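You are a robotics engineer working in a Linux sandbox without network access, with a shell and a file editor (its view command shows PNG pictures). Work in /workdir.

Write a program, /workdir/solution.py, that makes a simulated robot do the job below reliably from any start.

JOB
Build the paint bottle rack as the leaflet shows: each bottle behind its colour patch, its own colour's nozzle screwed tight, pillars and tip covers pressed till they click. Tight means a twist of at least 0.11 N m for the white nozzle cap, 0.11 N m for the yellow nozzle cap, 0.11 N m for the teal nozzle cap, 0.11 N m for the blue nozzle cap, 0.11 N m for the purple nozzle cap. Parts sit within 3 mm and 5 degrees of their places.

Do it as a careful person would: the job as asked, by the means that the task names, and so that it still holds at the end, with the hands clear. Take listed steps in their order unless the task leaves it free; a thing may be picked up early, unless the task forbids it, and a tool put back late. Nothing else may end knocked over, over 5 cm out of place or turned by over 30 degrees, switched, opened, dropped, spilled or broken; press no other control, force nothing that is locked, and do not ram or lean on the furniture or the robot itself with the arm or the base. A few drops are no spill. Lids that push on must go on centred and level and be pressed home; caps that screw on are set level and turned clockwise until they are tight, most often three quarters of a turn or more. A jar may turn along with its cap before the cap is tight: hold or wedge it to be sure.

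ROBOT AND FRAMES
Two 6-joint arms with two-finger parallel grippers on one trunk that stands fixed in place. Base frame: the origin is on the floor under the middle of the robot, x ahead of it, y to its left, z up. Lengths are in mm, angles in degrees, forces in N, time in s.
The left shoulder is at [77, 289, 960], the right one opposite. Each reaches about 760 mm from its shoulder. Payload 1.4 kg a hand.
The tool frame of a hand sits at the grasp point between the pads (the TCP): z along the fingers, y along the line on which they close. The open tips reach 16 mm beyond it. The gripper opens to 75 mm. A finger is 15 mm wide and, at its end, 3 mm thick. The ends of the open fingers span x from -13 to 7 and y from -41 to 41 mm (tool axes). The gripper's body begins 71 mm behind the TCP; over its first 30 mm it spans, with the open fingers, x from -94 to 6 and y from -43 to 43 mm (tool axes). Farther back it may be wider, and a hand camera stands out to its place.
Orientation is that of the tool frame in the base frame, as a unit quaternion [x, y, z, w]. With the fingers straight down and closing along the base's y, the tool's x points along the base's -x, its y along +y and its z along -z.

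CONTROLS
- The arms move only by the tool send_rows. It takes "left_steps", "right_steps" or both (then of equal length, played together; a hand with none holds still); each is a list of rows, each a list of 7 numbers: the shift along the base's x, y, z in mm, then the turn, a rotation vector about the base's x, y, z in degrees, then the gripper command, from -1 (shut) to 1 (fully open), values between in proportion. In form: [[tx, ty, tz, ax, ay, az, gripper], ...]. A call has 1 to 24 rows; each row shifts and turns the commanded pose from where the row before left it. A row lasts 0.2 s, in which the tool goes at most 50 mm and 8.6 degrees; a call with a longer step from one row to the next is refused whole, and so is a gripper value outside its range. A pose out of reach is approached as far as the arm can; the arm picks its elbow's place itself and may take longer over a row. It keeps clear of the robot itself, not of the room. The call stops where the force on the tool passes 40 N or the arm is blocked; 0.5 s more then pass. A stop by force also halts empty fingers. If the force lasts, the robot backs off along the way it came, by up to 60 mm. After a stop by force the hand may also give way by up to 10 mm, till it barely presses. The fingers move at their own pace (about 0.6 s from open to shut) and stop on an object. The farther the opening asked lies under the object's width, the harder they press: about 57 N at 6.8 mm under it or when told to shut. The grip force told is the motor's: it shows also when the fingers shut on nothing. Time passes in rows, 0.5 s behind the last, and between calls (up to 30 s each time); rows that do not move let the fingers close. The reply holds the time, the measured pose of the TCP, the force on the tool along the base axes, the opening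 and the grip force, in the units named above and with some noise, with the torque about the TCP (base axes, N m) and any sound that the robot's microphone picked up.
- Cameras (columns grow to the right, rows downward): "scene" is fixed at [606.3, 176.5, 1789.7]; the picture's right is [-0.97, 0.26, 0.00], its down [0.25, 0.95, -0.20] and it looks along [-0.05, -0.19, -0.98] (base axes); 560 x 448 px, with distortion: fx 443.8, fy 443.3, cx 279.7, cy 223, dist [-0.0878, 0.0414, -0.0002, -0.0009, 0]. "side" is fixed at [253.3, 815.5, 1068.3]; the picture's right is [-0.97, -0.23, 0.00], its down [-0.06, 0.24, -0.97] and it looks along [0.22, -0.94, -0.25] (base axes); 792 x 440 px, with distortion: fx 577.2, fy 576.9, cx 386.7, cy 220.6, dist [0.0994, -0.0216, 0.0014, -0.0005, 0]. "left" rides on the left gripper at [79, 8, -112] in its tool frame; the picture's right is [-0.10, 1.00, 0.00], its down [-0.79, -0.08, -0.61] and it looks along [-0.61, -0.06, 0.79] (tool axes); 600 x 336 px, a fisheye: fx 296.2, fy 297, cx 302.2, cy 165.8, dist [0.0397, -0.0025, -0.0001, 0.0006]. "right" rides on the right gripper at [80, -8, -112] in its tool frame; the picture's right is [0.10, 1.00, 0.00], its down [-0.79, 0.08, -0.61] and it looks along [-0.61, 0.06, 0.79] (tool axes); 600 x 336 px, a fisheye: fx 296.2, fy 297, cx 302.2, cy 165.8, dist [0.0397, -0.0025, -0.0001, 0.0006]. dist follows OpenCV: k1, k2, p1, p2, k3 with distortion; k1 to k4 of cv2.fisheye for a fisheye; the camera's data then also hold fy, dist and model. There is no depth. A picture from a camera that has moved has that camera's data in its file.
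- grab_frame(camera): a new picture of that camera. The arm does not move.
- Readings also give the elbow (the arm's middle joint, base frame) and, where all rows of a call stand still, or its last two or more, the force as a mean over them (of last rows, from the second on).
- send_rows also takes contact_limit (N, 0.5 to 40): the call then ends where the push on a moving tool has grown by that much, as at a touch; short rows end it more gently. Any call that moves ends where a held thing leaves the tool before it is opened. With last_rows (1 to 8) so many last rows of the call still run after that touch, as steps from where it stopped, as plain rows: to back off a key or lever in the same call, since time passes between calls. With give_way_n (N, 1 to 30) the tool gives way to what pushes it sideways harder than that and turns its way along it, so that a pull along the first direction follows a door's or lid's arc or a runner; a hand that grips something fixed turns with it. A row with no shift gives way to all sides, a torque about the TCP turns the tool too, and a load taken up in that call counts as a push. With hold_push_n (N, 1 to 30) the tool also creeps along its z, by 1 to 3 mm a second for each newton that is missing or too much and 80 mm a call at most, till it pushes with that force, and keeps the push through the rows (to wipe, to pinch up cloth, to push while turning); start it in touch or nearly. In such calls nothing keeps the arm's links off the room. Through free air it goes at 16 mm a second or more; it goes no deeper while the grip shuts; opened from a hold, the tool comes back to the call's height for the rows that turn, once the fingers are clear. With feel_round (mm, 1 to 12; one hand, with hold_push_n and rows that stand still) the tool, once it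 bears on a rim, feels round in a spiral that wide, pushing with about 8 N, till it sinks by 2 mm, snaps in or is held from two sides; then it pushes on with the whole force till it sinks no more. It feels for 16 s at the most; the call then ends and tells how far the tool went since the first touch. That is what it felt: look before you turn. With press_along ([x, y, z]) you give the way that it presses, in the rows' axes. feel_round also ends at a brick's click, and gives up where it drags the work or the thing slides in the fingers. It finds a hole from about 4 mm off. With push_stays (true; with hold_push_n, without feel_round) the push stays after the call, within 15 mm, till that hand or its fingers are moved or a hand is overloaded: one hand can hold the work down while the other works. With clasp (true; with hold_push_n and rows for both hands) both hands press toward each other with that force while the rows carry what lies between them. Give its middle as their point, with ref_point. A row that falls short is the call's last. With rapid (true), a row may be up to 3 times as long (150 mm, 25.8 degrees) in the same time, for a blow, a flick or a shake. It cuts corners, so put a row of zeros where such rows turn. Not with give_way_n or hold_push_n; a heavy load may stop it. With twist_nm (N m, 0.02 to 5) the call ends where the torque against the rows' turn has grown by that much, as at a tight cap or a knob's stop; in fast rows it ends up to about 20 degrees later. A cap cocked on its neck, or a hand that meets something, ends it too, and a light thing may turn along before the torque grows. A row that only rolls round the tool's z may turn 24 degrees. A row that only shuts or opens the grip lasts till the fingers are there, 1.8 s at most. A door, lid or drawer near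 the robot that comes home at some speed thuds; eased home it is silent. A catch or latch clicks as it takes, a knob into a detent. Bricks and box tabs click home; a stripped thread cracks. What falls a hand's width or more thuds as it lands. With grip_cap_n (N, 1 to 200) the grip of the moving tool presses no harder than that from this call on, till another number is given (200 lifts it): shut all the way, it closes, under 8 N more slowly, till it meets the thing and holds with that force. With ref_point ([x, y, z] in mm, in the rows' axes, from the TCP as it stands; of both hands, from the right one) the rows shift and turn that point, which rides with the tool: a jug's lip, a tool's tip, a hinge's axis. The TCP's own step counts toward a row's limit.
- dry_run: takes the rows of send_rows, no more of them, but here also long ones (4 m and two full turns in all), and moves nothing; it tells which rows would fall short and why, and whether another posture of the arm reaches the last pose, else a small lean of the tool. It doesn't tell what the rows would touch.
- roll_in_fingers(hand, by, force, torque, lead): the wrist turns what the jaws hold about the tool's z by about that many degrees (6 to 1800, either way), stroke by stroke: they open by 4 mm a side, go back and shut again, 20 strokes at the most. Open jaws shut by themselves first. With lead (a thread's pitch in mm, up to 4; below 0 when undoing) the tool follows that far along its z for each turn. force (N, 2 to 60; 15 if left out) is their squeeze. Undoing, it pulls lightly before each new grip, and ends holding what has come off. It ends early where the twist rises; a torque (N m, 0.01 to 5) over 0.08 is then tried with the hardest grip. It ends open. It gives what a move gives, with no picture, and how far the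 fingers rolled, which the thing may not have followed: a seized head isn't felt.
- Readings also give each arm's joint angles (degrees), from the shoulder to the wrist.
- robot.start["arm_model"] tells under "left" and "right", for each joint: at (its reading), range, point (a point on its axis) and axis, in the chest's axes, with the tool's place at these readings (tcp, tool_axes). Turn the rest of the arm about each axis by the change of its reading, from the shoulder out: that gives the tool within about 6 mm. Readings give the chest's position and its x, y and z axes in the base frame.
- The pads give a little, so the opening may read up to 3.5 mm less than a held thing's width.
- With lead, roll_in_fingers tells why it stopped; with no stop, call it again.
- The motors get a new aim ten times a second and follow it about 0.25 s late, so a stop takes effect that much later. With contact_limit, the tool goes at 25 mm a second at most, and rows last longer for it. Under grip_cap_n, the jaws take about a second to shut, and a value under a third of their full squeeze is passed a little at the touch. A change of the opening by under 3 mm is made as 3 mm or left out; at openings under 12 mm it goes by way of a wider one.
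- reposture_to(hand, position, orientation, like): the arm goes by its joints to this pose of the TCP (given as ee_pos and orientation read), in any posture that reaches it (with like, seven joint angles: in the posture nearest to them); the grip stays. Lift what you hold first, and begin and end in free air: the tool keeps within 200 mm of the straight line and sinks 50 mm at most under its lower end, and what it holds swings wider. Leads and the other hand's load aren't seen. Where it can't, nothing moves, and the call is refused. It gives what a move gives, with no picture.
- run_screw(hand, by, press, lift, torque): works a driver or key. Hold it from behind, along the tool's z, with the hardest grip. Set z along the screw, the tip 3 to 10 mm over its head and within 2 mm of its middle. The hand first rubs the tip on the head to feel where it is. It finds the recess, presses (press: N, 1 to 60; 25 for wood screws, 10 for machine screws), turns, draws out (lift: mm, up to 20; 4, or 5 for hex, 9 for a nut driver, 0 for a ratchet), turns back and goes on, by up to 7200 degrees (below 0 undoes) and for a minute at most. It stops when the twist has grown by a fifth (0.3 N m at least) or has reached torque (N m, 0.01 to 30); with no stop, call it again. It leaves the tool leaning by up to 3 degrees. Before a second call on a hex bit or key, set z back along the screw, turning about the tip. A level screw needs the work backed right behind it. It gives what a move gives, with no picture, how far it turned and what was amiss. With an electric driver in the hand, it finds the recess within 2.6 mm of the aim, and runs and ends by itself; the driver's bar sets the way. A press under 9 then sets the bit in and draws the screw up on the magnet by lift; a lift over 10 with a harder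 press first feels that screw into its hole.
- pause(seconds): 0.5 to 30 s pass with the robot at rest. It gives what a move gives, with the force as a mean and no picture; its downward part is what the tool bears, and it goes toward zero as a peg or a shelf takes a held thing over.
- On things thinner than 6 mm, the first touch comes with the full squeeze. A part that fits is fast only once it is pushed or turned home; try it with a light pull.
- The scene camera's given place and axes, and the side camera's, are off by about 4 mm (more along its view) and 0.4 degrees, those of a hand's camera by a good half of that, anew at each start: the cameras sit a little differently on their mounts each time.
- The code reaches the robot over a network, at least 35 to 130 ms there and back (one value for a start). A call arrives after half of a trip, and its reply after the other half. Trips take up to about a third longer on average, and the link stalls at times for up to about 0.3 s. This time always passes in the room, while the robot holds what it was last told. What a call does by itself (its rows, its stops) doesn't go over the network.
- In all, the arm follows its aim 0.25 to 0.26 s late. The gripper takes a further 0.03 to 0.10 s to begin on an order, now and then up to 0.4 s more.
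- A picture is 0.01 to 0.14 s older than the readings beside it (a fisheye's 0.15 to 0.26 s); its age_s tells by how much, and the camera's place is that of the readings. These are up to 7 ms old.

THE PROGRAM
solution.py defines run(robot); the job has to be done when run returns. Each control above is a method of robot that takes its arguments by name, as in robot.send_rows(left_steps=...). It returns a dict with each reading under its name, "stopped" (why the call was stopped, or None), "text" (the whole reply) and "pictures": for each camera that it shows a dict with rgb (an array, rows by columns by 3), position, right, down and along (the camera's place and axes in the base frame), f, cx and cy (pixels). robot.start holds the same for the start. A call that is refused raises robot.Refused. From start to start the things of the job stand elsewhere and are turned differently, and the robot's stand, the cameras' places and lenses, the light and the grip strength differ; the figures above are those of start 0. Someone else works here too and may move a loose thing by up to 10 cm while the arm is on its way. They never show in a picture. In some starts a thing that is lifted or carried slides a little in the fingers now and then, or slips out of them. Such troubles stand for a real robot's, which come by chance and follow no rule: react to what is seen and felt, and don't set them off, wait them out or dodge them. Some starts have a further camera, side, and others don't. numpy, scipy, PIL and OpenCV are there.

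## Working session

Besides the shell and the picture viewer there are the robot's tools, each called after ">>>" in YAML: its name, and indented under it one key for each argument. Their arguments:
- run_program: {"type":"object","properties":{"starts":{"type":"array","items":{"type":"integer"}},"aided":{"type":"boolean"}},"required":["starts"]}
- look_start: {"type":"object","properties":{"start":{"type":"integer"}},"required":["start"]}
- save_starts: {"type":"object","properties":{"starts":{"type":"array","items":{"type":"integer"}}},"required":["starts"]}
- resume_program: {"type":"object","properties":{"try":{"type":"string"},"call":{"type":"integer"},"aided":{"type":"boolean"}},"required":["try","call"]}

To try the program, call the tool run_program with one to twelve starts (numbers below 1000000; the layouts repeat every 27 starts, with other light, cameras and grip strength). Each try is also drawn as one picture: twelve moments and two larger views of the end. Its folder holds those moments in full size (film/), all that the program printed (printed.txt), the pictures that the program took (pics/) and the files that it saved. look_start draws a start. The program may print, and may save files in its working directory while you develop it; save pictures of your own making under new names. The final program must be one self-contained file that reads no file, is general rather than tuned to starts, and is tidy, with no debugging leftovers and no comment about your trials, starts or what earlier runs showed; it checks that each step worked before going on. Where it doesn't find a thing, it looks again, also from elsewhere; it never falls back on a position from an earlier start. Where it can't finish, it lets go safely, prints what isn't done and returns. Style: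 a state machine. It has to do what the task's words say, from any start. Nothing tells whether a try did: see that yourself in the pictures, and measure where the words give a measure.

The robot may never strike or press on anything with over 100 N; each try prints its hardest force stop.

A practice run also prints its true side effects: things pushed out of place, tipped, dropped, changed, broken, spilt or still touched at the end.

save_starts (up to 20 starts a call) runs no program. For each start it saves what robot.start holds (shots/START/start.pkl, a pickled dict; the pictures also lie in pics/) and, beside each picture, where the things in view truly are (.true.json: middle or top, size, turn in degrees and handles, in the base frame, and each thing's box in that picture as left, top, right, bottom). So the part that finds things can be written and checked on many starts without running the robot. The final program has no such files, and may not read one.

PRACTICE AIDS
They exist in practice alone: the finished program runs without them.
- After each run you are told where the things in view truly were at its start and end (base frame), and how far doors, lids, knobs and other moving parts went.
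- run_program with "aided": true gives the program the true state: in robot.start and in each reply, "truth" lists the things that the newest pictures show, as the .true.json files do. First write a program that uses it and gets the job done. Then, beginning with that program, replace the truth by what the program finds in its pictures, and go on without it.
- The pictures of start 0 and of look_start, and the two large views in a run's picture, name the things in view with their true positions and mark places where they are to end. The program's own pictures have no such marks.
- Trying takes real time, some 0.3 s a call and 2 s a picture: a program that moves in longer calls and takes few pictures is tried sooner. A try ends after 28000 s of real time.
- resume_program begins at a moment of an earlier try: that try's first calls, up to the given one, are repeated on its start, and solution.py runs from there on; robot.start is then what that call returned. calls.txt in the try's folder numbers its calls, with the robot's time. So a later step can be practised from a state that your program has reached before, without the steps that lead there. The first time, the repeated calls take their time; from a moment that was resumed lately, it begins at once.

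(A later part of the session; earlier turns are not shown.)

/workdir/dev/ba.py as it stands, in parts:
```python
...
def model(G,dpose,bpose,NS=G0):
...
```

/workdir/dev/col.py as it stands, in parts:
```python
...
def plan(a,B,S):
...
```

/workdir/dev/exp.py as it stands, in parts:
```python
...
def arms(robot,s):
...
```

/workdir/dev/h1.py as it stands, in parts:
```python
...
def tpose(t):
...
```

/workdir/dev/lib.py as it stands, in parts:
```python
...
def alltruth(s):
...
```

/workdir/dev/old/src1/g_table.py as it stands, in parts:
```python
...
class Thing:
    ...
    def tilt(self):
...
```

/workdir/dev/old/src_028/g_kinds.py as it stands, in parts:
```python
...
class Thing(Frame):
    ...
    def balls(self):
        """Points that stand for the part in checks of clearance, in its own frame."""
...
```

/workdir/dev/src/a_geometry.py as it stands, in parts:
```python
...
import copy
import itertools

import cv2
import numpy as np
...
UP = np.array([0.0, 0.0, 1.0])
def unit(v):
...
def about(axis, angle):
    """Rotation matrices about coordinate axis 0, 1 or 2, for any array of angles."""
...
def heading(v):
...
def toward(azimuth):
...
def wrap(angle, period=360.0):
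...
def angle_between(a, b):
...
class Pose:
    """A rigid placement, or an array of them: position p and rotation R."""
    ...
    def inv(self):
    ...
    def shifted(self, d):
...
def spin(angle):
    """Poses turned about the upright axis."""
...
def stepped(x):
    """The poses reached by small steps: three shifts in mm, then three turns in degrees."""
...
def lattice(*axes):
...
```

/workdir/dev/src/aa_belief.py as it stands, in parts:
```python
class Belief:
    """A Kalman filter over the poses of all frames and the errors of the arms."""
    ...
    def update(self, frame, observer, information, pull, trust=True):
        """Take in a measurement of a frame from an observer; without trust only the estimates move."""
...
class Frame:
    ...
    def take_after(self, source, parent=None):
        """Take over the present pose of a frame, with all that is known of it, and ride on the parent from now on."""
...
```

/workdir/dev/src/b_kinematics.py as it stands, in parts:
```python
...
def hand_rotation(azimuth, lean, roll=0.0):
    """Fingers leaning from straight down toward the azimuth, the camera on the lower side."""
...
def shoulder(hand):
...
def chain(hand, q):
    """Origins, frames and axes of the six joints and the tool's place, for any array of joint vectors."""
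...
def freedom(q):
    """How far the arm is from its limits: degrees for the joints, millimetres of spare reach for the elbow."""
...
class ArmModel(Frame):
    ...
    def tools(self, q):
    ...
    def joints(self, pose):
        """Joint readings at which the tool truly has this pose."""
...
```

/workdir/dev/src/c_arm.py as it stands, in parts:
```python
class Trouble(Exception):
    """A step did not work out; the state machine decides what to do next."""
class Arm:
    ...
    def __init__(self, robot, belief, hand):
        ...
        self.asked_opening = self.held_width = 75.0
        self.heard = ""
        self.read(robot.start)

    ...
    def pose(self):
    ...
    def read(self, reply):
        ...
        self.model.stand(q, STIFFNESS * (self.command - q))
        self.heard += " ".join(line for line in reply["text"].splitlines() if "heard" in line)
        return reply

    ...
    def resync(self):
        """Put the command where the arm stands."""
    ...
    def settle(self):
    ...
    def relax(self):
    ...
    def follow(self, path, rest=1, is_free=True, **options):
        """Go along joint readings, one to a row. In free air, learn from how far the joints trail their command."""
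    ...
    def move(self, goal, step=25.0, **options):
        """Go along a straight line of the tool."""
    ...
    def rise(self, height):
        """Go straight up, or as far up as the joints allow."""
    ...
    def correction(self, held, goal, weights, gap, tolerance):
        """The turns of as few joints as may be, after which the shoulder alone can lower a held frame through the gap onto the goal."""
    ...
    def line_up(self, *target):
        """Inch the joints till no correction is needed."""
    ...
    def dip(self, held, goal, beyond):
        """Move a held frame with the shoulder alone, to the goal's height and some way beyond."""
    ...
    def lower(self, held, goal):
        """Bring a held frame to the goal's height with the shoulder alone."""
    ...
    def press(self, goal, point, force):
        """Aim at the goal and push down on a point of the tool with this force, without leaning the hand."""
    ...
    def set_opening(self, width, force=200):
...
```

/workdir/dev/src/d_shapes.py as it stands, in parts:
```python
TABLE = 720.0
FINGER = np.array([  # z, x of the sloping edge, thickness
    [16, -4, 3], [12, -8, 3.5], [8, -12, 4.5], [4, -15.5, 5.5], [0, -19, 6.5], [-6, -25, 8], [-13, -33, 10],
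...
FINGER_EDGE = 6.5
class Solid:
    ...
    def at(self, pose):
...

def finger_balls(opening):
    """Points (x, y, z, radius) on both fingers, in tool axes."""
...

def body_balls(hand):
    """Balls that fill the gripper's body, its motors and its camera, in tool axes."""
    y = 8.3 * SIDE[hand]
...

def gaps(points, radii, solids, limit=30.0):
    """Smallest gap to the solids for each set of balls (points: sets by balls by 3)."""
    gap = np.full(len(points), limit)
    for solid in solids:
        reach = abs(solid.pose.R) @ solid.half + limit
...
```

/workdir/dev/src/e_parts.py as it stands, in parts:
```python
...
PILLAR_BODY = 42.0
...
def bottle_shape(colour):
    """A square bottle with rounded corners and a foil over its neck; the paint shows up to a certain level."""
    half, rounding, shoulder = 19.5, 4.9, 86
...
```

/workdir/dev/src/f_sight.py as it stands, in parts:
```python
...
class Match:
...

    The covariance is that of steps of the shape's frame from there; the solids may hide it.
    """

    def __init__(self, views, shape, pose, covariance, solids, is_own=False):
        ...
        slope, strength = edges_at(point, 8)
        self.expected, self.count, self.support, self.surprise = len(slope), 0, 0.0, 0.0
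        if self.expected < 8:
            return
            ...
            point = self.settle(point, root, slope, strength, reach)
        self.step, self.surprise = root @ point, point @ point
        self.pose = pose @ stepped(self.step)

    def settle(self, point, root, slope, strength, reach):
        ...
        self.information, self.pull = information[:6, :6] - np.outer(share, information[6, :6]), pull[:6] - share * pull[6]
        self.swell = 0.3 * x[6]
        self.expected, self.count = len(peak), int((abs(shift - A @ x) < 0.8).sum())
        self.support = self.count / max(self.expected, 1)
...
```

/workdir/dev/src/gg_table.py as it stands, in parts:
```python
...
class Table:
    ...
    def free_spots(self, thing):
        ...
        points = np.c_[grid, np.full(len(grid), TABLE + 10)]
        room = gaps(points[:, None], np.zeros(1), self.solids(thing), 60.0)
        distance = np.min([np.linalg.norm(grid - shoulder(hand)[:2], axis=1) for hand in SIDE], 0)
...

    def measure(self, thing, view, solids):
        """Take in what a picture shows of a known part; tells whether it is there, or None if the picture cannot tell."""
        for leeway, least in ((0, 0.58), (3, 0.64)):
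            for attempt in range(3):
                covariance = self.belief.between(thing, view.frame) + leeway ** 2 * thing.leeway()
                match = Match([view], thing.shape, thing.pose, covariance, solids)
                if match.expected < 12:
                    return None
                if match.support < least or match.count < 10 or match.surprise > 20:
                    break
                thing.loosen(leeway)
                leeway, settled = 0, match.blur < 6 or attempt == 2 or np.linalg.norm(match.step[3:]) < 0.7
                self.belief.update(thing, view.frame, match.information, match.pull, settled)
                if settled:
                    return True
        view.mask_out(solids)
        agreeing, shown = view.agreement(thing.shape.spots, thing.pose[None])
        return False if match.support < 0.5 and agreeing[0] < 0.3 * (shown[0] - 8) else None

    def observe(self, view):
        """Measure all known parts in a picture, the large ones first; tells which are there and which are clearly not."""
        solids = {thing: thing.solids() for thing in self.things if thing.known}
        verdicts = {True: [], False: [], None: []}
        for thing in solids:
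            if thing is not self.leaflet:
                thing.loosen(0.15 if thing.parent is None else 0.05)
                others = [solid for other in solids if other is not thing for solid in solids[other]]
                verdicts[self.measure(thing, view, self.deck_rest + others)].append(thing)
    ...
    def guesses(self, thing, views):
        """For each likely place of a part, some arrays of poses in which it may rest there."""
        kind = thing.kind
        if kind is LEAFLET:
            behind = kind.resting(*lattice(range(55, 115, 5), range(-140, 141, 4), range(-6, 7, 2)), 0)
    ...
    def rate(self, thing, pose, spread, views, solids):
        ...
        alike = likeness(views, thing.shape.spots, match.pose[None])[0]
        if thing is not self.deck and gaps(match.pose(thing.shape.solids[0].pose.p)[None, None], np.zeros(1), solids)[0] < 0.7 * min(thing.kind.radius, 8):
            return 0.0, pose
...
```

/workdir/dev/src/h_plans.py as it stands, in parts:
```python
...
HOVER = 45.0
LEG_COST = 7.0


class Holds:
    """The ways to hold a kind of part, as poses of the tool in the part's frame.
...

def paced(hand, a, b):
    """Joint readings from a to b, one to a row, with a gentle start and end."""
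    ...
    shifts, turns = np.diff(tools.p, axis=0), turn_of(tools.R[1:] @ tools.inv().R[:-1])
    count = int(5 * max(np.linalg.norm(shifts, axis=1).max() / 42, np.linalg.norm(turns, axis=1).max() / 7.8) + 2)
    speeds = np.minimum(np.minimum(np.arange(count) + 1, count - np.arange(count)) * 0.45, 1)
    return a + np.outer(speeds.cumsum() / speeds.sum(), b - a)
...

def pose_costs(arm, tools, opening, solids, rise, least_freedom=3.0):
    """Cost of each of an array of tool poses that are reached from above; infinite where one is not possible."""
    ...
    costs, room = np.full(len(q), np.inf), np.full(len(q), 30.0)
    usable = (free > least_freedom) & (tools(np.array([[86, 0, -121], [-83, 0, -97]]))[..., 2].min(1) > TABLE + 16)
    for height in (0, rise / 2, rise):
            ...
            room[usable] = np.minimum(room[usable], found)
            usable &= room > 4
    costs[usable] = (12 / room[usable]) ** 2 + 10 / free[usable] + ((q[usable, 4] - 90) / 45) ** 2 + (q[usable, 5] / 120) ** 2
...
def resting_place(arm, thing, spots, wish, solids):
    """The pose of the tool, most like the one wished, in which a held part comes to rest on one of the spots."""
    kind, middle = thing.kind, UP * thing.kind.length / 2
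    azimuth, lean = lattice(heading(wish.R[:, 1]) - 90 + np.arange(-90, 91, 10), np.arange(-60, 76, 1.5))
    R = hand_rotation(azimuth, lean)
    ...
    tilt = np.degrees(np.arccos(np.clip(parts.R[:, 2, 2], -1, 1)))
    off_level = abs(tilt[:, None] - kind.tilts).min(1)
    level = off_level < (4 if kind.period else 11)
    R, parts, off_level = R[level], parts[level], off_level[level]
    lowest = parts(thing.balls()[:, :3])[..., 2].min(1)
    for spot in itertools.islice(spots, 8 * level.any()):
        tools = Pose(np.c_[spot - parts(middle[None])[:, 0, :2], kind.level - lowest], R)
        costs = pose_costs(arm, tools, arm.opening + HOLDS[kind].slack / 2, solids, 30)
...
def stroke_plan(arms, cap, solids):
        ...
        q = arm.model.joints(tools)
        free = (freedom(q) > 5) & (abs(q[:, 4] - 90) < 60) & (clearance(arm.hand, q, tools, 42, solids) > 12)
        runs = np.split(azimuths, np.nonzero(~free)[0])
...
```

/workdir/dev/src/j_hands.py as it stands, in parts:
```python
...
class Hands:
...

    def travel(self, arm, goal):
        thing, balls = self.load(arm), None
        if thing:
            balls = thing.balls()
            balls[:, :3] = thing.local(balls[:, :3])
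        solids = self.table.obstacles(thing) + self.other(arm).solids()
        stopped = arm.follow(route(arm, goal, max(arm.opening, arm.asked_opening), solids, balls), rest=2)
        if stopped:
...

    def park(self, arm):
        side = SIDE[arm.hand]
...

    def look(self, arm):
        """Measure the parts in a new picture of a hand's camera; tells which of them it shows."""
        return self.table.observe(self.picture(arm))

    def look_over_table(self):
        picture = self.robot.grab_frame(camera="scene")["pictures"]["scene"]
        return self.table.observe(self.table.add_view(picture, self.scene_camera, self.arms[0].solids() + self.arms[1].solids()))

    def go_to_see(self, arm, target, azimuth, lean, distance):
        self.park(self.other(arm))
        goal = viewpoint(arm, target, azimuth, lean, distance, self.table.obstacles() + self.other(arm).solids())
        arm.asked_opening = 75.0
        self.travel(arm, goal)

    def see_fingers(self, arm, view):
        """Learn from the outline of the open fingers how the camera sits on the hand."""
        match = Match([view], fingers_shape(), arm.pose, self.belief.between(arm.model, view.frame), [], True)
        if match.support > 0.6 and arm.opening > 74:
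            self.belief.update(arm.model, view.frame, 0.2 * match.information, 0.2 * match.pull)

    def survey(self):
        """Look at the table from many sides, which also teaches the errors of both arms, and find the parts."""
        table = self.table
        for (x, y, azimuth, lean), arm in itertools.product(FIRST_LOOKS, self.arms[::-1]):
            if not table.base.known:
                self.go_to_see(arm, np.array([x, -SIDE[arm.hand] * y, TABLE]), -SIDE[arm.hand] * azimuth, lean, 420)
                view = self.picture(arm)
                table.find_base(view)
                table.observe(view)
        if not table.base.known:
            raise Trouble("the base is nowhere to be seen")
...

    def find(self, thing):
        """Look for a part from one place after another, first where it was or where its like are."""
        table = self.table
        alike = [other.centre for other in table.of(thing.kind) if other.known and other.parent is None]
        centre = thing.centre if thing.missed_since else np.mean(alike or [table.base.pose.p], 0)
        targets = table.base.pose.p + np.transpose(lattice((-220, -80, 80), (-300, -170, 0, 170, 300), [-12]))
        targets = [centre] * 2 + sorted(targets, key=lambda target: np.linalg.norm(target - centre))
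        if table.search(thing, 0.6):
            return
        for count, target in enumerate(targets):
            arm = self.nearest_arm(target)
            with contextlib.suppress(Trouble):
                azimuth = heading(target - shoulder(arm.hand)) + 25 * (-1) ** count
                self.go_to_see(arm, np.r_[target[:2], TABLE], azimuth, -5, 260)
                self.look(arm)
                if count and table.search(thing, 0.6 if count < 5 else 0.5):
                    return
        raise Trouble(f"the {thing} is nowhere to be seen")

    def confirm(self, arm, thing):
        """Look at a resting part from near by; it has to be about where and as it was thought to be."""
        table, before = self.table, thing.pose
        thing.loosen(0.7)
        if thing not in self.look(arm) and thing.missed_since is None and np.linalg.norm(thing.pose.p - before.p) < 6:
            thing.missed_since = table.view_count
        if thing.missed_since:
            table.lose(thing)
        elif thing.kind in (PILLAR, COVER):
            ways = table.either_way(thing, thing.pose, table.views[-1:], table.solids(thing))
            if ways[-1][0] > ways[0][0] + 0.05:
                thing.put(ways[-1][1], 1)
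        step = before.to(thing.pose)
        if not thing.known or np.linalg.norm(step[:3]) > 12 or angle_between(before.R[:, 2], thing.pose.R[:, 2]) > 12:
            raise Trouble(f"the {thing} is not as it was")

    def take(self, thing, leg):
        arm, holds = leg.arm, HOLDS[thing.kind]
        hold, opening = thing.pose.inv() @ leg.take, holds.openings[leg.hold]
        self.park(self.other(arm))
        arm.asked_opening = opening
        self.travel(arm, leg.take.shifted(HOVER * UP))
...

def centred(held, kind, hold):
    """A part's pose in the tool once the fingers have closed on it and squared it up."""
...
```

```bash
cd /workdir; python - <<'EOF'
p='/workdir/dev/src/h_plans.py';s=open(p).read()
def rep(a,b):
    global s
    assert s.count(a)>=1,a
    s=s.replace(a,b)
a=s.index("class Holds");b=s.index("def paced")
s=s[:a]+'''ASKEW = {  # skews against the part's axis, height on it, way by which the fingers stay short of that, width between them, cost
    CAP: [((0, 15, 165, 180), 8.5, 0, 34, 5), ((0, 15, 165, 180), 8.5, 5, 34, 7), ((30, 45, 60, 120, 135, 150), 8.5, 0, 37, 8),
          ((75, 90), 9, 12.5, 20, 8), ((75, 90), 9, 15, 20, 12), ((150, 165, 180), 33, 2, 10, 7)],
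    COVER: [((15, 165), 10, 0, 16, 6), ((30, 45, 135, 150), 10, 0, 18, 8), ((60, 120), 9.6, 0, 23, 8), ((75, 90, 105), 9.6, 0, 23, 6)]}


class Holds:
    """The ways to hold a kind of part, as poses of the tool in the part's frame.

    A way has a pitch (the hand's lean when the part stands), the height of the fingertips on the part, and
    the depth by which they reach past its axis. Fitting asks for a pitch in a certain range. A lying part
    that is hard to reach can also be taken askew, but only to be laid down elsewhere.
    """

    def __init__(self, kind, pitches, heights, depths, fitting, slack, rise, squeeze, weight, sides=(0,)):
        self.kind, self.slack, self.rise, self.squeeze, self.weight = kind, slack, rise, squeeze, weight
        self.spins = np.arange(0, 360, kind.period or 15)
        pitch, height, depth, side = lattice(np.arange(pitches[0], pitches[1] + 1, PITCH_STEP), heights, depths, sides)
        self.per_pitch, self.straight = len(heights) * len(depths) * len(sides), len(pitch)
        R = hand_rotation(0, pitch)
        points = np.stack([depth * np.sign(pitch + 0.1), side, height], -1)
        self.cost = 0.1 * abs(height - heights[0]) + 0.3 * abs(depth - depths[0])
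        low, best, high = fitting
        self.fitting_cost = np.where((low <= pitch) & (pitch <= high), ((pitch - best) / 12) ** 2, np.inf)
        self.openings = np.full(len(pitch), 2 * kind.radius + slack)
        for skews, height, short, width, cost in ASKEW.get(kind, []):
            skew, lean = lattice(np.unique(wrap(np.outer(skews, [1, -1]))), (30, 45, 51, 54, 56, 58))
            askew, each = about(0, skew) @ hand_rotation(0, 90 + lean), np.ones(len(skew))
            R, points = np.vstack([R, askew]), np.vstack([points, height * UP - short * askew[..., 2]])
            self.cost, self.fitting_cost = np.r_[self.cost, cost * each], np.r_[self.fitting_cost, np.inf * each]
            self.openings = np.r_[self.openings, (width + slack) * each]
        self.tools = Pose(points - R @ TIP, R)


HOLDS = {holds.kind: holds for holds in (
    Holds(PILLAR, (-135, 142), (23, 29), (3.5, 0), (22, 42, 60), 18, 30, 200, 0.1),
    Holds(DECK, (0, 60), (9.5,), (0,), (7, 35, 60), 20, 35, 200, 0.5, (-30, 30)),
    Holds(BOTTLE, (-135, 142), (68, 73), (0, -6), (15, 32, 70), 14, 68, 30, 1.0),
    Holds(CAP, (-135, 142), (8.5,), (3.5, 0), (37, 55, 75), 16, 30, 200, 0.05),
    Holds(COVER, (-135, 142), (10,), (1.5, -0.5, -2), (30, 48, 75), 18, 30, 200, 0.0))}


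def clearance(hand, q, tools, opening, solids, load=None, finger_worth=3):
    """Room round the hand, its load and the forearm for an array of tool poses.

    Close to a part that has just been seen, the room round the fingers counts several times over.
    """
    solids = [s for s in solids if s.distance(tools.p).min() < 330]
    fingers, body = finger_points(opening), body_balls(hand)
    if load is not None:
        fingers = np.vstack([fingers, load])
    groups = [(*link_balls(hand, q), 0, 1), (tools(body[:, :3]), body[:, 3], 4, 1), (tools(fingers), np.zeros(len(fingers)), 0, finger_worth)]
    room = np.min([worth * ((points[..., 2] - radii).min(-1) - TABLE) for points, radii, _, worth in groups], 0)
    for points, radii, margin, worth in groups:
        free = room > 0
        room[free] = np.minimum(room[free], worth * gaps(points[free], solids, 30.0 / worth, radii + margin))
    return room


'''+s[b:]
rep('''    count = int(5 * max(np.linalg.norm(shifts, axis=1).max() / 42, np.linalg.norm(turns, axis=1).max() / 7.8) + 2)
''','''    count = int(max(np.linalg.norm(shifts, axis=1).max() / 8.4, np.linalg.norm(turns, axis=1).max() / 1.56, abs(b - a).max() / 8) + 2)
''')
rep("least_freedom=3.0","least_freedom=1.2")
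rep('''[..., 2].min(1) > TABLE + 16)''','''[..., 2].min(1) > TABLE + 17)''')
rep('''    kind, middle = thing.kind, UP * thing.kind.length / 2
''','''    kind = thing.kind
''')
rep('''abs(tilt[:, None] - kind.tilts).min(1)''','''abs(tilt[:, None] - list(kind.rests)).min(1)''')
rep('''parts(thing.balls()[:, :3])[..., 2].min(1)''','''parts(thing.corners())[..., 2].min(1)''')
rep('''parts(middle[None])''','''parts(kind.middle[None])''')
open(p,'w').write(s)

p='/workdir/dev/src/d_shapes.py';s=open(p).read()
a=s.index("def finger_balls");b=s.index("def body_balls")
s=s[:a]+'''def finger_points(opening):
    """Points on both fingers, in tool axes."""
    points = []
    for z, back, thick in FINGER:
        for x in np.linspace(back, FINGER_EDGE, 3 if z > 6 else 4 if z > -25 else 6):
            points += [[x, s * (opening / 2 + t), z] for s in (-1, 1) for t in (0, thick)]
    return np.array(points)


'''+s[b:]
rep('''def gaps(points, radii, solids, limit=30.0):
    """Smallest gap to the solids for each set of balls (points: sets by balls by 3)."""
    gap = np.full(len(points), limit)
''','''def gaps(points, solids, limit=30.0, radii=0.0):
    """Smallest gap to the solids for each set of balls (points: sets by balls by 3)."""
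    gap, radii = np.full(len(points), limit), np.broadcast_to(radii, points.shape[1])
''')
rep('"""Balls that fill','"""Balls (x, y, z, radius) that fill')
open(p,'w').write(s)
p='/workdir/dev/src/gg_table.py';s=open(p).read()
rep("gaps(points[:, None], np.zeros(1), self.solids(thing), 60.0)","gaps(points[:, None], self.solids(thing), 60.0)")
rep("[None, None], np.zeros(1), solids)","[None, None], solids)")
open(p,'w').write(s)
EOF
cat > dev/h5.py <<'EOF'
# planner check on layouts: truth + surveyed poses, nominal arms
exec(open('/workdir/dev/h1.py').read().split("if __name__")[0])
def desc(R):
    az=heading(R[:,1])-90;z=R[:,2];return '%d/%d'%(wrap(az),np.degrees(np.arctan2(z@toward(az),-z[2])))
class Rob: 
    def __init__(s): s.start=pickle.load(open('/workdir/shots/0/start.pkl','rb'))
bel=Belief();arms=[Arm(Rob(),bel,h) for h in SIDE]
for a in arms: a.model.errors[:]=0
for s in map(int,sys.argv[1:]):
    L=[tpose(u) for u in alltruth(s)]
    for k,c,p in L:
        h='right' if p.p[1]<0 else 'left';d=np.linalg.norm((p(k.middle)-shoulder(h))[:2])
        if d>660:
            solids=[x.at(pp) for kk,cc,pp in L if pp is not p and kk in (CAP,COVER) for x in kk.shape(cc).solids]
            for extra in (0,3,6,10,15):
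                o=Options(arms[h=='right'],HOLDS[k],p.shifted(extra*unit((p.p-shoulder(h))*[1,1,0])),solids,False);i=o.costs.argmin()
                print(s,c,k.name,'%.0f'%d,'+%d'%extra,'%.1f'%o.costs[i],i-HOLDS[k].straight,desc(o.tools[i].R),HOLDS[k].openings[i],'%.1f'%freedom(arms[h=='right'].model.joints(o.tools[i]))) if np.isfinite(o.costs[i]) and extra in(0,) else print('   +%d %.1f'%(extra,o.costs[i]),end='\n'*(extra==15))
EOF
OMP_NUM_THREADS=1 MODS=a-h python dev/h5.py 0 1 5 7 10 11 17 22 23 26
```

```text
0 yellow cap 721 +0 13.9 195 12/54 26.0 1.8
   +3 16.9   +6 20.8   +10 inf   +15 inf
1 teal cap 667 +0 1.1 -4 9/45 46.6 26.9
   +3 1.2   +6 1.3   +10 1.4   +15 1.6
5 yellow cap 666 +0 8.9 86 3/50 53.0 26.6
   +3 8.9   +6 9.0   +10 9.1   +15 9.3
7 yellow cap 679 +0 2.9 -2 -26/52 46.6 24.9
   +3 4.3   +6 6.1   +10 6.4   +15 7.0
10 white cap 691 +0 8.4 194 -3/50 26.0 20.8
   +3 8.9   +6 9.7   +10 11.7   +15 16.5
11 blue bottle 681 +0 0.4 -48 -6/60 53.0 43.3
   +3 0.4   +6 0.4   +10 0.4   +15 0.5
17 yellow cap 680 +0 8.8 164 18/51 36.0 21.4
   +3 8.9   +6 9.0   +10 9.2   +15 9.3
22 white cap 693 +0 7.7 15 -28/54 50.0 14.9
   +3 7.9   +6 8.2   +10 9.1   +15 10.7
23 yellow cover 676 +0 2.7 -39 11/52 31.4 27.7
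   +3 2.7   +6 2.8   +10 2.9   +15 3.1
23 teal cap 728 +0 18.2 173 7/57 36.0 7.6
   +3 19.0   +6 22.9   +10 inf   +15 inf
26 yellow cap 719 +0 9.4 63 -1/54 50.0 7.4
   +3 10.3   +6 12.4   +10 14.1   +15 inf
```

```bash
cd /workdir; OMP_NUM_THREADS=1 python - <<'EOF'
import os;os.environ['MODS']='a'
exec(open('/workdir/dev/lib.py').read())
print([round(t['yaw']) for s in range(12) for t in alltruth(s) if 'bottle' in t['name']])
print([t for t in alltruth(0) if 'bottle' in t['name']][0])
print(json.load(open(glob.glob('/workdir/shots/0/pics/*scene.true.json')[0])).keys())
EOF
ls runs/028_start0/film; python - <<'EOF'
import cv2
im=cv2.imread('/workdir/runs/028_start0/v178.jpg');cv2.imwrite('/workdir/dev/v/m.png',cv2.rotate(im,cv2.ROTATE_180)[100:672,250:1200])
EOF
```

```text
[-173, -83, -69, -90, -175, -124, -119, -70, -67, -153, 137, -84, -102, -86, -149, -84, 79, -88, -112, -120, 87, -177, 105, -90, -62, -90, -127, 122, -92, -75, 125, -104, -73, -104, -110, 173, -101, -87, -102, -89, -87, -114, -78, -74, -100, -5, -123, -81, -88, -81, -104, -97, -83, -83, -105, -102, -123, 43, 84, -62]
{'name': 'white square bottle', 'centre': [388.0, 232.0, 774.0], 'size': [40.0, 40.0, 109.0], 'yaw': -173.0, 'tilt': 0, 'foot_top_z': [720.0, 829.0], 'box': [371, 294, 410, 397]}
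dict_keys(['time_s', 'things'])
00_0s.png
01_49s.png
02_135s.png
03_214s.png
04_337s.png
05_516s.png
06_830s.png
07_1026s.png
08_1269s.png
09_1577s.png
10_1949s.png
11_2363s.png
```

View /workdir/dev/v/m.png

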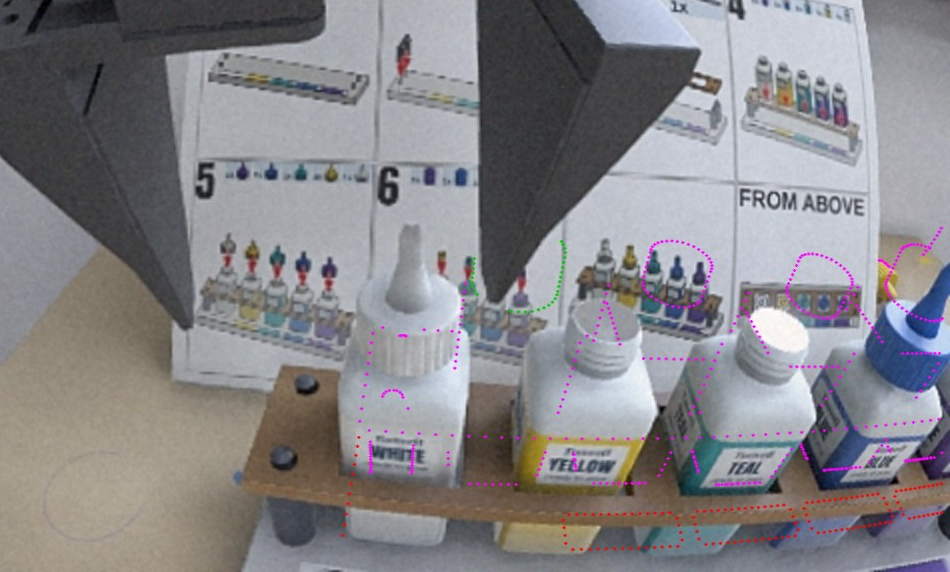

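```bash
cd /workdir; python - <<'EOF'
def edit(p):
    global s,P
    if P: open(P,'w').write(s)
    P=p and '/workdir/dev/src/'+p
    if p: s=open(P).read()
def rep(a,b):
    global s
    assert s.count(a)>=1,a
    s=s.replace(a,b)
def between(a,b,new):
    global s
    i=s.index(a);j=s.index(b,i) if b else len(s);s=s[:i]+new+s[j:]
P=None
edit('e_parts.py')
rep("A square bottle with rounded corners and a foil over its neck; the paint shows up to a certain level.","A square bottle with rounded corners and a coloured label all round it.")
edit('f_sight.py')
rep("self.expected, self.count, self.support, self.surprise = len(slope), 0, 0.0, 0.0\n","self.expected, self.count, self.support, self.merit = len(slope), 0, 0.0, 0.0\n")
rep('''        self.step, self.surprise = root @ point, point @ point
        self.pose = pose @ stepped(self.step)
''','''        self.step = root @ point
        self.pose = pose @ stepped(self.step)
        if self.count >= 10 and point @ point < 20:
            self.merit = self.support - 0.025 * min(self.blur, 4)
''')
rep('''    The covariance is that of steps of the shape's frame from there; the solids may hide it.
''','''    The covariance is that of steps of the shape's frame from there; the solids may hide it. The support
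    is the share of its edges that were found; the merit allows for those that a wide search finds by chance.
''')
rep("        self.swell = 0.3 * x[6]\n","")
edit('gg_table.py')
between("    def measure","    def observe",'''    def measure(self, thing, view, solids):
        """Take in what a picture shows of a known part; tells whether it is there, or None if the picture cannot tell."""
        def match_with(leeway):
            covariance = self.belief.between(thing, view.frame) + leeway ** 2 * thing.leeway()
            return Match([view], thing.shape, thing.pose, covariance, solids)

        match, leeway = match_with(0), 0
        if match.expected < 12:
            return None
        for wider in (3, 7) if isinstance(thing.parent, ArmModel) else (3,):
            other = match_with(wider) if match.merit < 0.7 else match
            if other.merit > max(0.55, match.merit + 0.08):
                match, leeway = other, wider
        for attempt in range(3):
            if match.merit < 0.5:
                break
            thing.loosen(leeway * (attempt == 0))
            settled = match.blur < 6 or attempt == 2 or np.linalg.norm(match.step[3:]) < 0.7
            self.belief.update(thing, view.frame, match.information, match.pull, settled)
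            if settled:
                return True
            match = match_with(0)
        view.mask_out(solids)
        agreeing, shown = view.agreement(thing.shape.spots, thing.pose[None])
        return False if match.support < 0.5 and agreeing[0] < 0.3 * (shown[0] - 8) else None

''')
edit('j_hands.py')
between("    def travel","    def park",'''    def travel(self, arm, goal):
        thing = self.load(arm)
        solids = self.table.obstacles(thing) + self.other(arm).solids()
        arm.follow(route(arm, goal, max(arm.opening, arm.asked_opening), solids, thing and thing.local(thing.corners())))
        arm.settle()

''')
between("    def look(","    def go_to_see",'''    def look(self, arm):
        """Measure the parts in a new picture of a hand's camera; tells which of them it shows.

        A picture in which much is amiss is taken a second time before it is believed.
        """
        table = self.table
        shown, missing = table.observe(self.picture(arm))
        if table.base in missing or len(missing) > 1 + len(shown) // 3:
            table.views.pop()
            arm.settle()
            shown, missing = table.observe(self.picture(arm))
        self.follow_up(missing)
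        return shown

    def look_over_table(self):
        picture = self.robot.grab_frame(camera="scene")["pictures"]["scene"]
        view = self.table.add_view(picture, self.scene_camera, self.arms[0].solids() + self.arms[1].solids())
        self.follow_up(self.table.observe(view)[1])

    def follow_up(self, missing):
        """Note which parts the last picture lacks, and search it for the loose ones."""
        table, before = self.table, self.table.base.pose
        for thing in missing:
            thing.missed_since = thing.missed_since or table.view_count
            if thing.parent is None:
                table.search(thing, 0.62)
        if np.linalg.norm(table.base.pose.p - before.p) > 8:
            raise Trouble("the rack has moved")

''')
rep('''        table = self.table
        for (x, y, azimuth, lean), arm''','''        table = self.table
        for arm in self.arms:
            arm.resync()
        for (x, y, azimuth, lean), arm''')
between("    def find(","def centred",'''    def find(self, thing):
        """Look for a part from one place after another, first where it was or where its like are."""
        table = self.table
        alike = [other.centre for other in table.of(thing.kind) if other.known and other.parent is None]
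        centre = thing.centre if thing.seen_in else np.mean(alike or [table.base.pose.p], 0)
        targets = table.base.pose.p + np.transpose(lattice((-220, -80, 80), (-300, -170, 0, 170, 300), [-12]))
        targets = [centre] * 2 + sorted(targets, key=lambda target: np.linalg.norm(target - centre))
        if not thing.known and table.search(thing, 0.6):
            return
        for count, target in enumerate(targets):
            arm = self.nearest_arm(target)
            with contextlib.suppress(Trouble):
                azimuth = heading(target - shoulder(arm.hand)) + 25 * (-1) ** count
                self.go_to_see(arm, np.r_[target[:2], TABLE], azimuth, -5, 260)
                self.look(arm)
                if thing.missed_since is None or count and table.search(thing, 0.6 if count < 5 else 0.5):
                    return
        raise Trouble(f"the {thing} is nowhere to be seen")

    def confirm(self, arm, thing):
        """Look at a resting part from near by; it has to be about where and as it was thought to be."""
        table, before, seen_in = self.table, thing.pose, thing.seen_in
        thing.loosen(0.7)
        self.look(arm)
        if thing.seen_in == seen_in and not thing.missed_since:
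            thing.missed_since = table.view_count
            if not table.search(thing, 0.55) and table.view_count - seen_in < 3:
                thing.missed_since = None
        if thing.missed_since:
            table.lose(thing)
        elif thing.kind in (PILLAR, COVER):
            ways = table.either_way(thing, thing.pose, table.views[-1:], table.solids(thing))
            if ways[-1][0] > ways[0][0] + 0.05:
                thing.put(ways[-1][1], 1)
        if not thing.known or np.linalg.norm(before.p - thing.pose.p) > 12 or angle_between(before.R[:, 2], thing.pose.R[:, 2]) > 12:
            raise Trouble(f"the {thing} is not as it was")

    def take(self, thing, leg):
        arm, holds = leg.arm, HOLDS[thing.kind]
        hold, opening = thing.pose.inv() @ leg.take, holds.openings[leg.hold]
        self.park(self.other(arm))
        arm.asked_opening = opening
        self.travel(arm, leg.take.shifted(HOVER * UP))
        self.confirm(arm, thing)
        goal = like(thing, hold, leg.take)
        if pose_costs(arm, goal[None], opening - 3, self.table.obstacles(thing), HOVER, 0.6, 1.5)[0] == np.inf:
            raise Trouble(f"no room to take the {thing}")
        arm.move(goal.shifted(12 * UP), step=12, rest=0)
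        arm.line_up(Pose(TIP), goal @ Pose(TIP), [0.2, 0.2, 0.2], 10, 1.2)
        arm.lower(Pose(TIP), goal @ Pose(TIP))
        held, is_askew = arm.pose.inv() @ thing.pose, leg.hold >= holds.straight
        arm.set_opening(0, 15 if is_askew else holds.squeeze)
        if not (2 < arm.opening < opening - 5 if is_askew else abs(arm.opening + 1 - 2 * thing.kind.radius) < 3):
            thing.loosen(3)
            raise Trouble(f"the fingers did not close on the {thing}")
        thing.put(arm.pose @ (held if is_askew else centred(held, thing.kind, hold)), 0.7, arm.model)
        arm.weight, arm.held_width = holds.weight, arm.opening
        arm.rise(max(HOVER, holds.rise))
        self.see_load(arm)

    def see_load(self, arm):
        """Measure how a part sits in the fingers; it may have slid."""
        thing = self.load(arm)
        if not arm.is_holding:
            raise Trouble(f"the {thing} has slipped from the fingers")
        self.look(arm)

    def let_go(self, arm, rise):
        arm.weight = 0.0
        arm.relax()
        arm.set_opening(min(arm.opening + 10, 75))
        arm.rise(rise)

    def set_down(self, arm, spots, wish):
        """Put the held part on the table, to be taken again in another way."""
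        thing, table = self.load(arm), self.table
        goal = resting_place(arm, thing, spots, wish, table.obstacles(thing))
        self.travel(arm, goal.shifted(30 * UP))
        self.see_load(arm)
        goal = resting_place(arm, thing, [(goal @ thing.local)(thing.kind.middle)[:2]], goal, table.obstacles(thing))
        if thing.kind is not DECK and gaps((goal @ thing.local)(thing.corners()[None]), table.solids(thing))[0] < 8:
            raise Trouble(f"something is where the {thing} was to go")
        arm.move(goal.shifted(8 * UP), step=10, rest=0)
        arm.lower(Pose(), goal.shifted(-0.7 * UP))
        thing.put(thing.kind.settled(thing.pose), 2.5)
        self.let_go(arm, HOVER)
        self.look(arm)
        if thing.seen_in < table.view_count:
            table.lose(thing)

    def withdraw(self, arm):
        """Take a hand up and away from whatever it touches; a part that it no longer holds is lost."""
        thing = self.load(arm)
        if thing and arm.is_holding:
            arm.relax()
            arm.rise(HOLDS[thing.kind].rise)
            return
        if thing:
            self.table.lose(thing)
        if arm.grip == -1:
            self.let_go(arm, HOVER)
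        elif arm.pose.p[2] < TABLE + 160:
            arm.rise(30)


def like(thing, hold, planned):
    """The tool's pose for a hold, turned about a round part's axis so as to stay near the one planned."""
    tools = thing.pose @ spin(np.arange(0, 360, thing.kind.period or 1)) @ hold
    return tools[(tools.R * planned.R).sum((1, 2)).argmax()]


''')
edit('h_plans.py')
rep("def pose_costs(arm, tools, opening, solids, rise, least_freedom=1.2):","def pose_costs(arm, tools, opening, solids, rise, least_freedom=1.2, least_room=4.0):")
rep("usable &= room > 4","usable &= room > least_room")
rep("> TABLE + 17)","> TABLE + 13 + least_room)")
edit(None)
EOF
cat > dev/src/k_fitting.py <<'EOF'
CAP_SEAT, CAP_TIGHT, CAP_LEAD = 99.5, 95.0, 3.0
TIGHT_TWIST = 0.2
GAP = 7.0
OFFSETS = [(0, 0), (0, 0), (2.5, 0), (-2.5, 0), (0, 2), (0, -2), (4.5, 0), (-4.5, 0)]  # away from the camera, and across


class Fit:
    """How a kind of part goes in: the heights above its seat at which it first touches and below which it is in,
    the weights of its turns when lining up, and whether it clicks."""

    def __init__(self, touch, inside, weights, clicks):
        self.touch, self.inside, self.weights, self.clicks = touch, inside, weights, clicks


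FITS = {PILLAR: Fit(11.5, 8.7, [0.15, 0.15, 0], True), DECK: Fit(11.8, 7.5, [0.8, 0.3, 2.8], False),
        BOTTLE: Fit(50.0, 45.0, [0.3, 0.3, 0.5], False), CAP: Fit(9.3, 5.5, [0.15, 0.15, 0], False),
        COVER: Fit(12.5, 9.0, [0.15, 0.15, 0], True)}


class Step:
    """One part to be fitted: the parts that will do, what it goes on, and where on that."""

    def __init__(self, things, parent, place):
        self.things, self.parent, self.local = things, parent, Pose(place)
        self.thing, self.is_done = things[0], False
        self.troubles, self.shunned = 0, []

    @property
    def seat(self):
        return self.parent.pose @ self.local

    @property
    def off(self):
        """The part's pose from its seat."""
        return self.seat.inv() @ self.thing.pose


class Fitter(Hands):
    """Putting parts in their places."""

    def offer(self, arm, step):
        """Bring the held part over its seat; tells the turn about the seat's axis that suits the arm."""
        thing, holds = step.thing, HOLDS[step.thing.kind]
        spins = spin(np.arange(0, 360, thing.kind.period or 5))
        tools = step.seat @ spins @ thing.local.inv()
        costs = fitting_costs(arm, holds, tools, self.table.obstacles(thing))
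        if costs.min() == np.inf:
            raise Trouble(f"the {thing} cannot be fitted as it is held")
        self.travel(arm, tools[costs.argmin()].shifted((FITS[thing.kind].touch + GAP + 12) * UP))
        return spins[costs.argmin()]

    def aim(self, arm, step, turned, offset):
        """Line the held part up just over its first touch, till a picture shows that it is."""
        thing, fit = step.thing, FITS[step.thing.kind]
        for count in range(6):
            self.see_load(arm)
            if thing.missed_since:
                raise Trouble(f"the {thing} does not show in the fingers")
            goal = (step.seat @ turned).shifted(fit.touch * UP + offset)
            if not arm.correction(thing.local, goal, fit.weights, GAP, 0.8 + 0.1 * count).any():
                break
            if np.linalg.norm(goal.p + GAP * UP - thing.pose.p) > 7:
                arm.move((goal @ thing.local.inv()).shifted((GAP + 2) * UP), step=8, rest=0)
            arm.line_up(thing.local, goal, fit.weights, GAP, 0.55)
        return goal

    def enter(self, arm, step):
        """Lower the held part till it goes in; after a miss, try again a little aside."""
        thing, turned = step.thing, self.offer(arm, step)
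        for ahead, across in OFFSETS:
            goal = self.aim(arm, step, turned, about(2, arm.azimuth) @ [ahead, across, 0])
            arm.dip(thing.local, goal, 4)
            arm.press(goal.shifted(-8 * UP) @ thing.local.inv(), thing.local.p, 3)
            self.table.base.loosen(0.5)
            step.parent.loosen(0.7)
            self.see_load(arm)
            if step.off.p[2] < FITS[thing.kind].inside and np.linalg.norm(step.off.p[:2]) < 5.5:
                return turned
            arm.relax()
            arm.move((goal @ thing.local.inv()).shifted((GAP + 2) * UP), step=6, rest=2)
        raise Trouble(f"the {thing} does not go in")

    def press_home(self, arm, step, turned):
        thing, clicks = step.thing, FITS[step.thing.kind].clicks
        seated = step.seat @ turned @ thing.local.inv()
        if thing.kind is BOTTLE:
            arm.move(seated.shifted(3 * UP), step=8, is_free=False)
        for force in range(7, 32, 3) if clicks else (2, 4, 7):
            arm.press(seated, thing.local.p, force)
            if arm.has_clicked if clicks else step.off.p[2] < 1:
                return
        if clicks or step.off.p[2] > 3.5:
            raise Trouble(f"the {thing} does not go home")

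    def fit(self, arm, step):
        """Put the held part in its place and let go of it."""
        thing, arm.has_clicked = step.thing, False
        turned = self.enter(arm, step)
        self.press_home(arm, step, turned)
        thing.put(step.seat @ turned, 2, step.parent)
        self.table.base.loosen(1.5)
        step.parent.loosen(1)
        self.let_go(arm, HOLDS[thing.kind].rise)

    def sits(self, arm, step):
        """Whether a part sits in its place; None if no picture tells, even from farther off."""
        thing = step.thing
        for azimuth in (None, 0, 30, -30):
            if azimuth is not None:
                self.go_to_see(arm, thing.centre, heading(thing.centre - shoulder(arm.hand)) + azimuth, 35, 240)
            is_shown = thing in self.look(arm)
            if is_shown and np.linalg.norm(step.off.p) < 2.7 and angle_between(step.off.R[:, 2], UP) < 4:
                return True
        return False if is_shown or thing.missed_since else None

    def stroke(self, arm, cap, lean, start, end, force, **options):
        """Grip a cap at one azimuth and turn it toward another; tells the clockwise angle made and whether a twist ended it."""
        back = np.linspace(arm.azimuth, start, 2 + int(abs(start - arm.azimuth) / 7))[1:]
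        arm.follow(arm.model.joints(stroke_tools(cap, back, lean)), rest=2)
        self.look(arm)
        arm.line_up(Pose(TIP), stroke_tools(cap, start, lean) @ Pose(TIP), [0.1, 0.1, 0.02], 0, 1.5)
        arm.set_opening(0, force)
        if abs(arm.opening + 1 - 2 * CAP.radius) > 3:
            raise Trouble(f"the fingers did not close on the {cap}")
        before = arm.azimuth
        azimuths = np.linspace(before, before + end - start, 3 + int(abs(end - start) / 7))[1:]
        is_stopped = arm.follow(arm.model.joints(stroke_tools(cap, azimuths, lean)), is_free=False, **options)
        angle = before - arm.azimuth
        cap.parent.loosen(2)
        self.table.base.loosen(0.7)
        arm.set_opening(STROKE_OPENING)
        return angle, is_stopped

    def screw(self, step):
        """Turn a seated cap clockwise till two strokes in a row meet the twist of a tight cap, then square its bottle up."""
        cap, bottle = step.thing, step.parent
        arm, lean, azimuths = stroke_plan(self.arms, cap, self.table.obstacles(cap, bottle))
        middle = azimuths[len(azimuths) // 2]
        self.park(self.other(arm))
        arm.asked_opening = STROKE_OPENING
        self.travel(arm, stroke_tools(cap, middle, lean).shifted(25 * UP))
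        self.look(arm)
        arm.move(stroke_tools(cap, middle, lean), step=8, rest=0)
        turned, stops = 0.0, 0
        while stops < 2:
            if turned > 1500:
                raise Trouble(f"the {cap} does not get tight")
            force = 24 + max(turned - 800, 0) / 40
            angle, is_stopped = self.stroke(arm, cap, lean, middle if stops else azimuths[0], azimuths[-1], force, twist_nm=TIGHT_TWIST)
            turned += angle
            stops = is_stopped * (1 + stops * (angle < 35))
            cap.put(bottle.pose @ Pose(max(cap.local.p[2] - CAP_LEAD * angle / 360, CAP_TIGHT) * UP), 0.6, bottle)
        step.local = Pose(CAP_TIGHT * UP)
        for _ in range(2):
            self.look(arm)
            askew = wrap(heading(bottle.local.R[:, 0]), 90)
            if askew > -2.5:
                break
            self.stroke(arm, cap, lean, arm.azimuth, arm.azimuth - askew, 15)
            bottle.put(bottle.pose @ spin(-askew), 1.5, bottle.parent)
        cap.loosen(2)
        arm.rise(25)
        return arm
EOF
cat > dev/src/m_job.py <<'EOF'
MOST_TROUBLES = 8


class Job:
    """The state machine: each state is a method that returns the next one, and any trouble leads to recover."""

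    def __init__(self, robot):
        self.robot, self.hands = robot, Fitter(robot)
        self.table = table = self.hands.table
        base = table.base
        bottles, caps, covers = ({colour: table.of(kind, colour)[0] for colour in COLOURS} for kind in (BOTTLE, CAP, COVER))
        self.stages = [
            [Step(table.of(PILLAR), base, stud) for stud in STUDS[:2]],
            [Step(table.of(PILLAR), base, stud) for stud in STUDS[2:]],
            [Step([table.deck], base, PILLAR_BODY * UP)],
            [Step([bottles[colour]], base, SLOTS[colour] * Y) for colour in COLOURS],
            [Step([caps[colour]], bottles[colour], CAP_SEAT * UP) for colour in COLOURS],
            [Step([covers[colour]], caps[colour], 30 * UP) for colour in COLOURS]]
        self.step, self.leg, self.arm = self.stages[0][0], None, self.hands.arms[0]

    def run(self, state):
        while state:
            try:
                state = state()
            except (Trouble, self.robot.Refused) as trouble:
                print(f"{state.__name__}: {trouble}")
                self.step.troubles += 1
                state = self.recover if self.step.troubles < MOST_TROUBLES + 3 else self.report

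    def pending(self):
        """The steps of the first stage that is not complete."""
        return next(filter(None, ([step for step in stage if not step.is_done] for stage in self.stages)), [])

    def survey(self):
        self.hands.survey()
        for thing in self.table.things:
            if not thing.known:
                self.hands.find(thing)
        return self.choose

    def choose(self):
        """Take the easiest of the steps that are due, or go on with the part that is under way."""
        steps = sorted(self.pending(), key=lambda step: step is not self.step)
        if not steps:
            return self.finish
        self.step, plans = steps[0], []
        self.hands.look_over_table()
        if self.table.base.missed_since:
            self.hands.find(self.table.base)
        for step in steps:
            loose = [thing for thing in step.things if thing.parent is None]
            for thing in sorted(loose, key=lambda thing: (thing is not step.thing, np.linalg.norm(thing.centre - step.seat.p))):
                if thing.missed_since is not None:
                    self.step, step.thing = step, thing
                    return self.find
                if not plans or min(plan[0].cost for plan in plans) > 4 * LEG_COST:
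                    spots = self.table.free_spots(thing) if thing.kind is not DECK else []
                    leg = plan_leg(self.hands.arms, thing, step.seat, self.table.obstacles(thing), spots, step.shunned)
                    plans += [(leg, step, thing)] if leg else []
        if not plans:
            self.table.lose(self.step.thing)
            raise Trouble(f"no way to fit the {self.step.thing}")
        self.leg, self.step, self.step.thing = min(plans, key=lambda plan: plan[0].cost)
        self.arm = self.leg.arm
        return self.take

    def find(self):
        self.hands.find(self.step.thing)
        return self.choose

    def take(self):
        self.step.shunned.append(self.leg.take)
        self.hands.take(self.step.thing, self.leg)
        return self.fit if self.leg.is_last else self.set_down

    def set_down(self):
        thing = self.step.thing
        spots = itertools.chain([self.leg.goal(thing.kind.middle)[:2]], self.table.free_spots(thing))
        self.hands.set_down(self.arm, spots, self.leg.give)
        self.step.shunned.pop()
        return self.choose

    def put_back(self):
        """Put a part down that could not be fitted or placed as planned."""
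        thing = self.step.thing
        if thing.kind is DECK:
            self.hands.set_down(self.arm, [self.table.deck_rest[0].pose.p[:2]], self.leg.take)
        else:
            self.hands.set_down(self.arm, self.table.free_spots(thing), self.arm.pose)
        return self.choose

    def fit(self):
        self.hands.fit(self.arm, self.step)
        return self.check

    def check(self):
        """See that the part sits in its place; if it does not, it is a loose part again."""
        step, thing = self.step, self.step.thing
        sits = self.hands.sits(self.arm, step)
        if not (sits or sits is None and FITS[thing.kind].clicks):
            thing.take_after(thing)
            raise Trouble(f"the {thing} does not sit in its place")
        if thing.kind is CAP and step.local.p[2] > CAP_TIGHT:
            return self.screw
        step.is_done = True
        return self.choose

    def screw(self):
        self.arm = self.hands.screw(self.step)
        return self.check

    def recover(self):
        """Get the hands free and clear, and go on from what the table shows."""
        for arm in self.hands.arms:
            self.hands.withdraw(arm)
        if self.hands.load(self.arm):
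            return self.put_back
        if self.step.troubles >= MOST_TROUBLES:
            return self.finish
        if not self.table.ground:
            return self.survey
        return self.choose if self.step.is_done or self.step.thing.parent is None else self.check

    def finish(self):
        for arm in self.hands.arms:
            self.hands.park(arm)
        return self.report

    def report(self):
        undone = [str(step.thing) for stage in self.stages for step in stage if not step.is_done]
        print("Not fitted: " + ", ".join(undone) if undone else "The rack is built.")


def run(robot):
    job = Job(robot)
    job.run(job.survey)
EOF
python - <<'EOF'
p='/workdir/dev/src/c_arm.py';s=open(p).read()
s=s.replace('self.heard = ""','self.has_clicked = False')
s=s.replace('''self.heard += " ".join(line for line in reply["text"].splitlines() if "heard" in line)''','''self.has_clicked |= bool(re.search(r"heard:.*(snap|click)", reply["text"]))''')
open(p,'w').write(s)
p='/workdir/dev/src/a_geometry.py';s=open(p).read()
s=s.replace("import itertools\n","import itertools\nimport re\n");open(p,'w').write(s)
p='/workdir/dev/src/h_plans.py';s=open(p).read()
s=s.replace("LEG_COST = 7.0\n","LEG_COST = 7.0\nSTROKE_OPENING = 42.0\n").replace("tools, 42, solids","tools, STROKE_OPENING, solids");open(p,'w').write(s)
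EOF
grep -n "missed_since" dev/src/*.py | cut -c1-170
```

```text
dev/src/g_kinds.py:44:        self.missed_since, self.seen_in = 0, 0  # numbers of pictures
dev/src/g_kinds.py:66:        self.parent, self.known, self.missed_since = parent, True, None
dev/src/gg_table.py:67:        thing.known, thing.missed_since = False, thing.missed_since or self.view_count
dev/src/gg_table.py:105:            thing.missed_since, thing.seen_in = None, view.number
dev/src/gg_table.py:185:        recent = [view for view in self.views if view.number >= thing.missed_since]
dev/src/j_hands.py:70:            thing.missed_since = thing.missed_since or table.view_count
dev/src/j_hands.py:127:                if thing.missed_since is None or count and table.search(thing, 0.6 if count < 5 else 0.5):
dev/src/j_hands.py:136:        if thing.seen_in == seen_in and not thing.missed_since:
dev/src/j_hands.py:137:            thing.missed_since = table.view_count
dev/src/j_hands.py:139:                thing.missed_since = None
dev/src/j_hands.py:140:        if thing.missed_since:
dev/src/k_fitting.py:57:            if thing.missed_since:
dev/src/k_fitting.py:114:        return False if is_shown or thing.missed_since else None
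dev/src/m_job.py:48:        if self.table.base.missed_since:
dev/src/m_job.py:53:                if thing.missed_since is not None:
```

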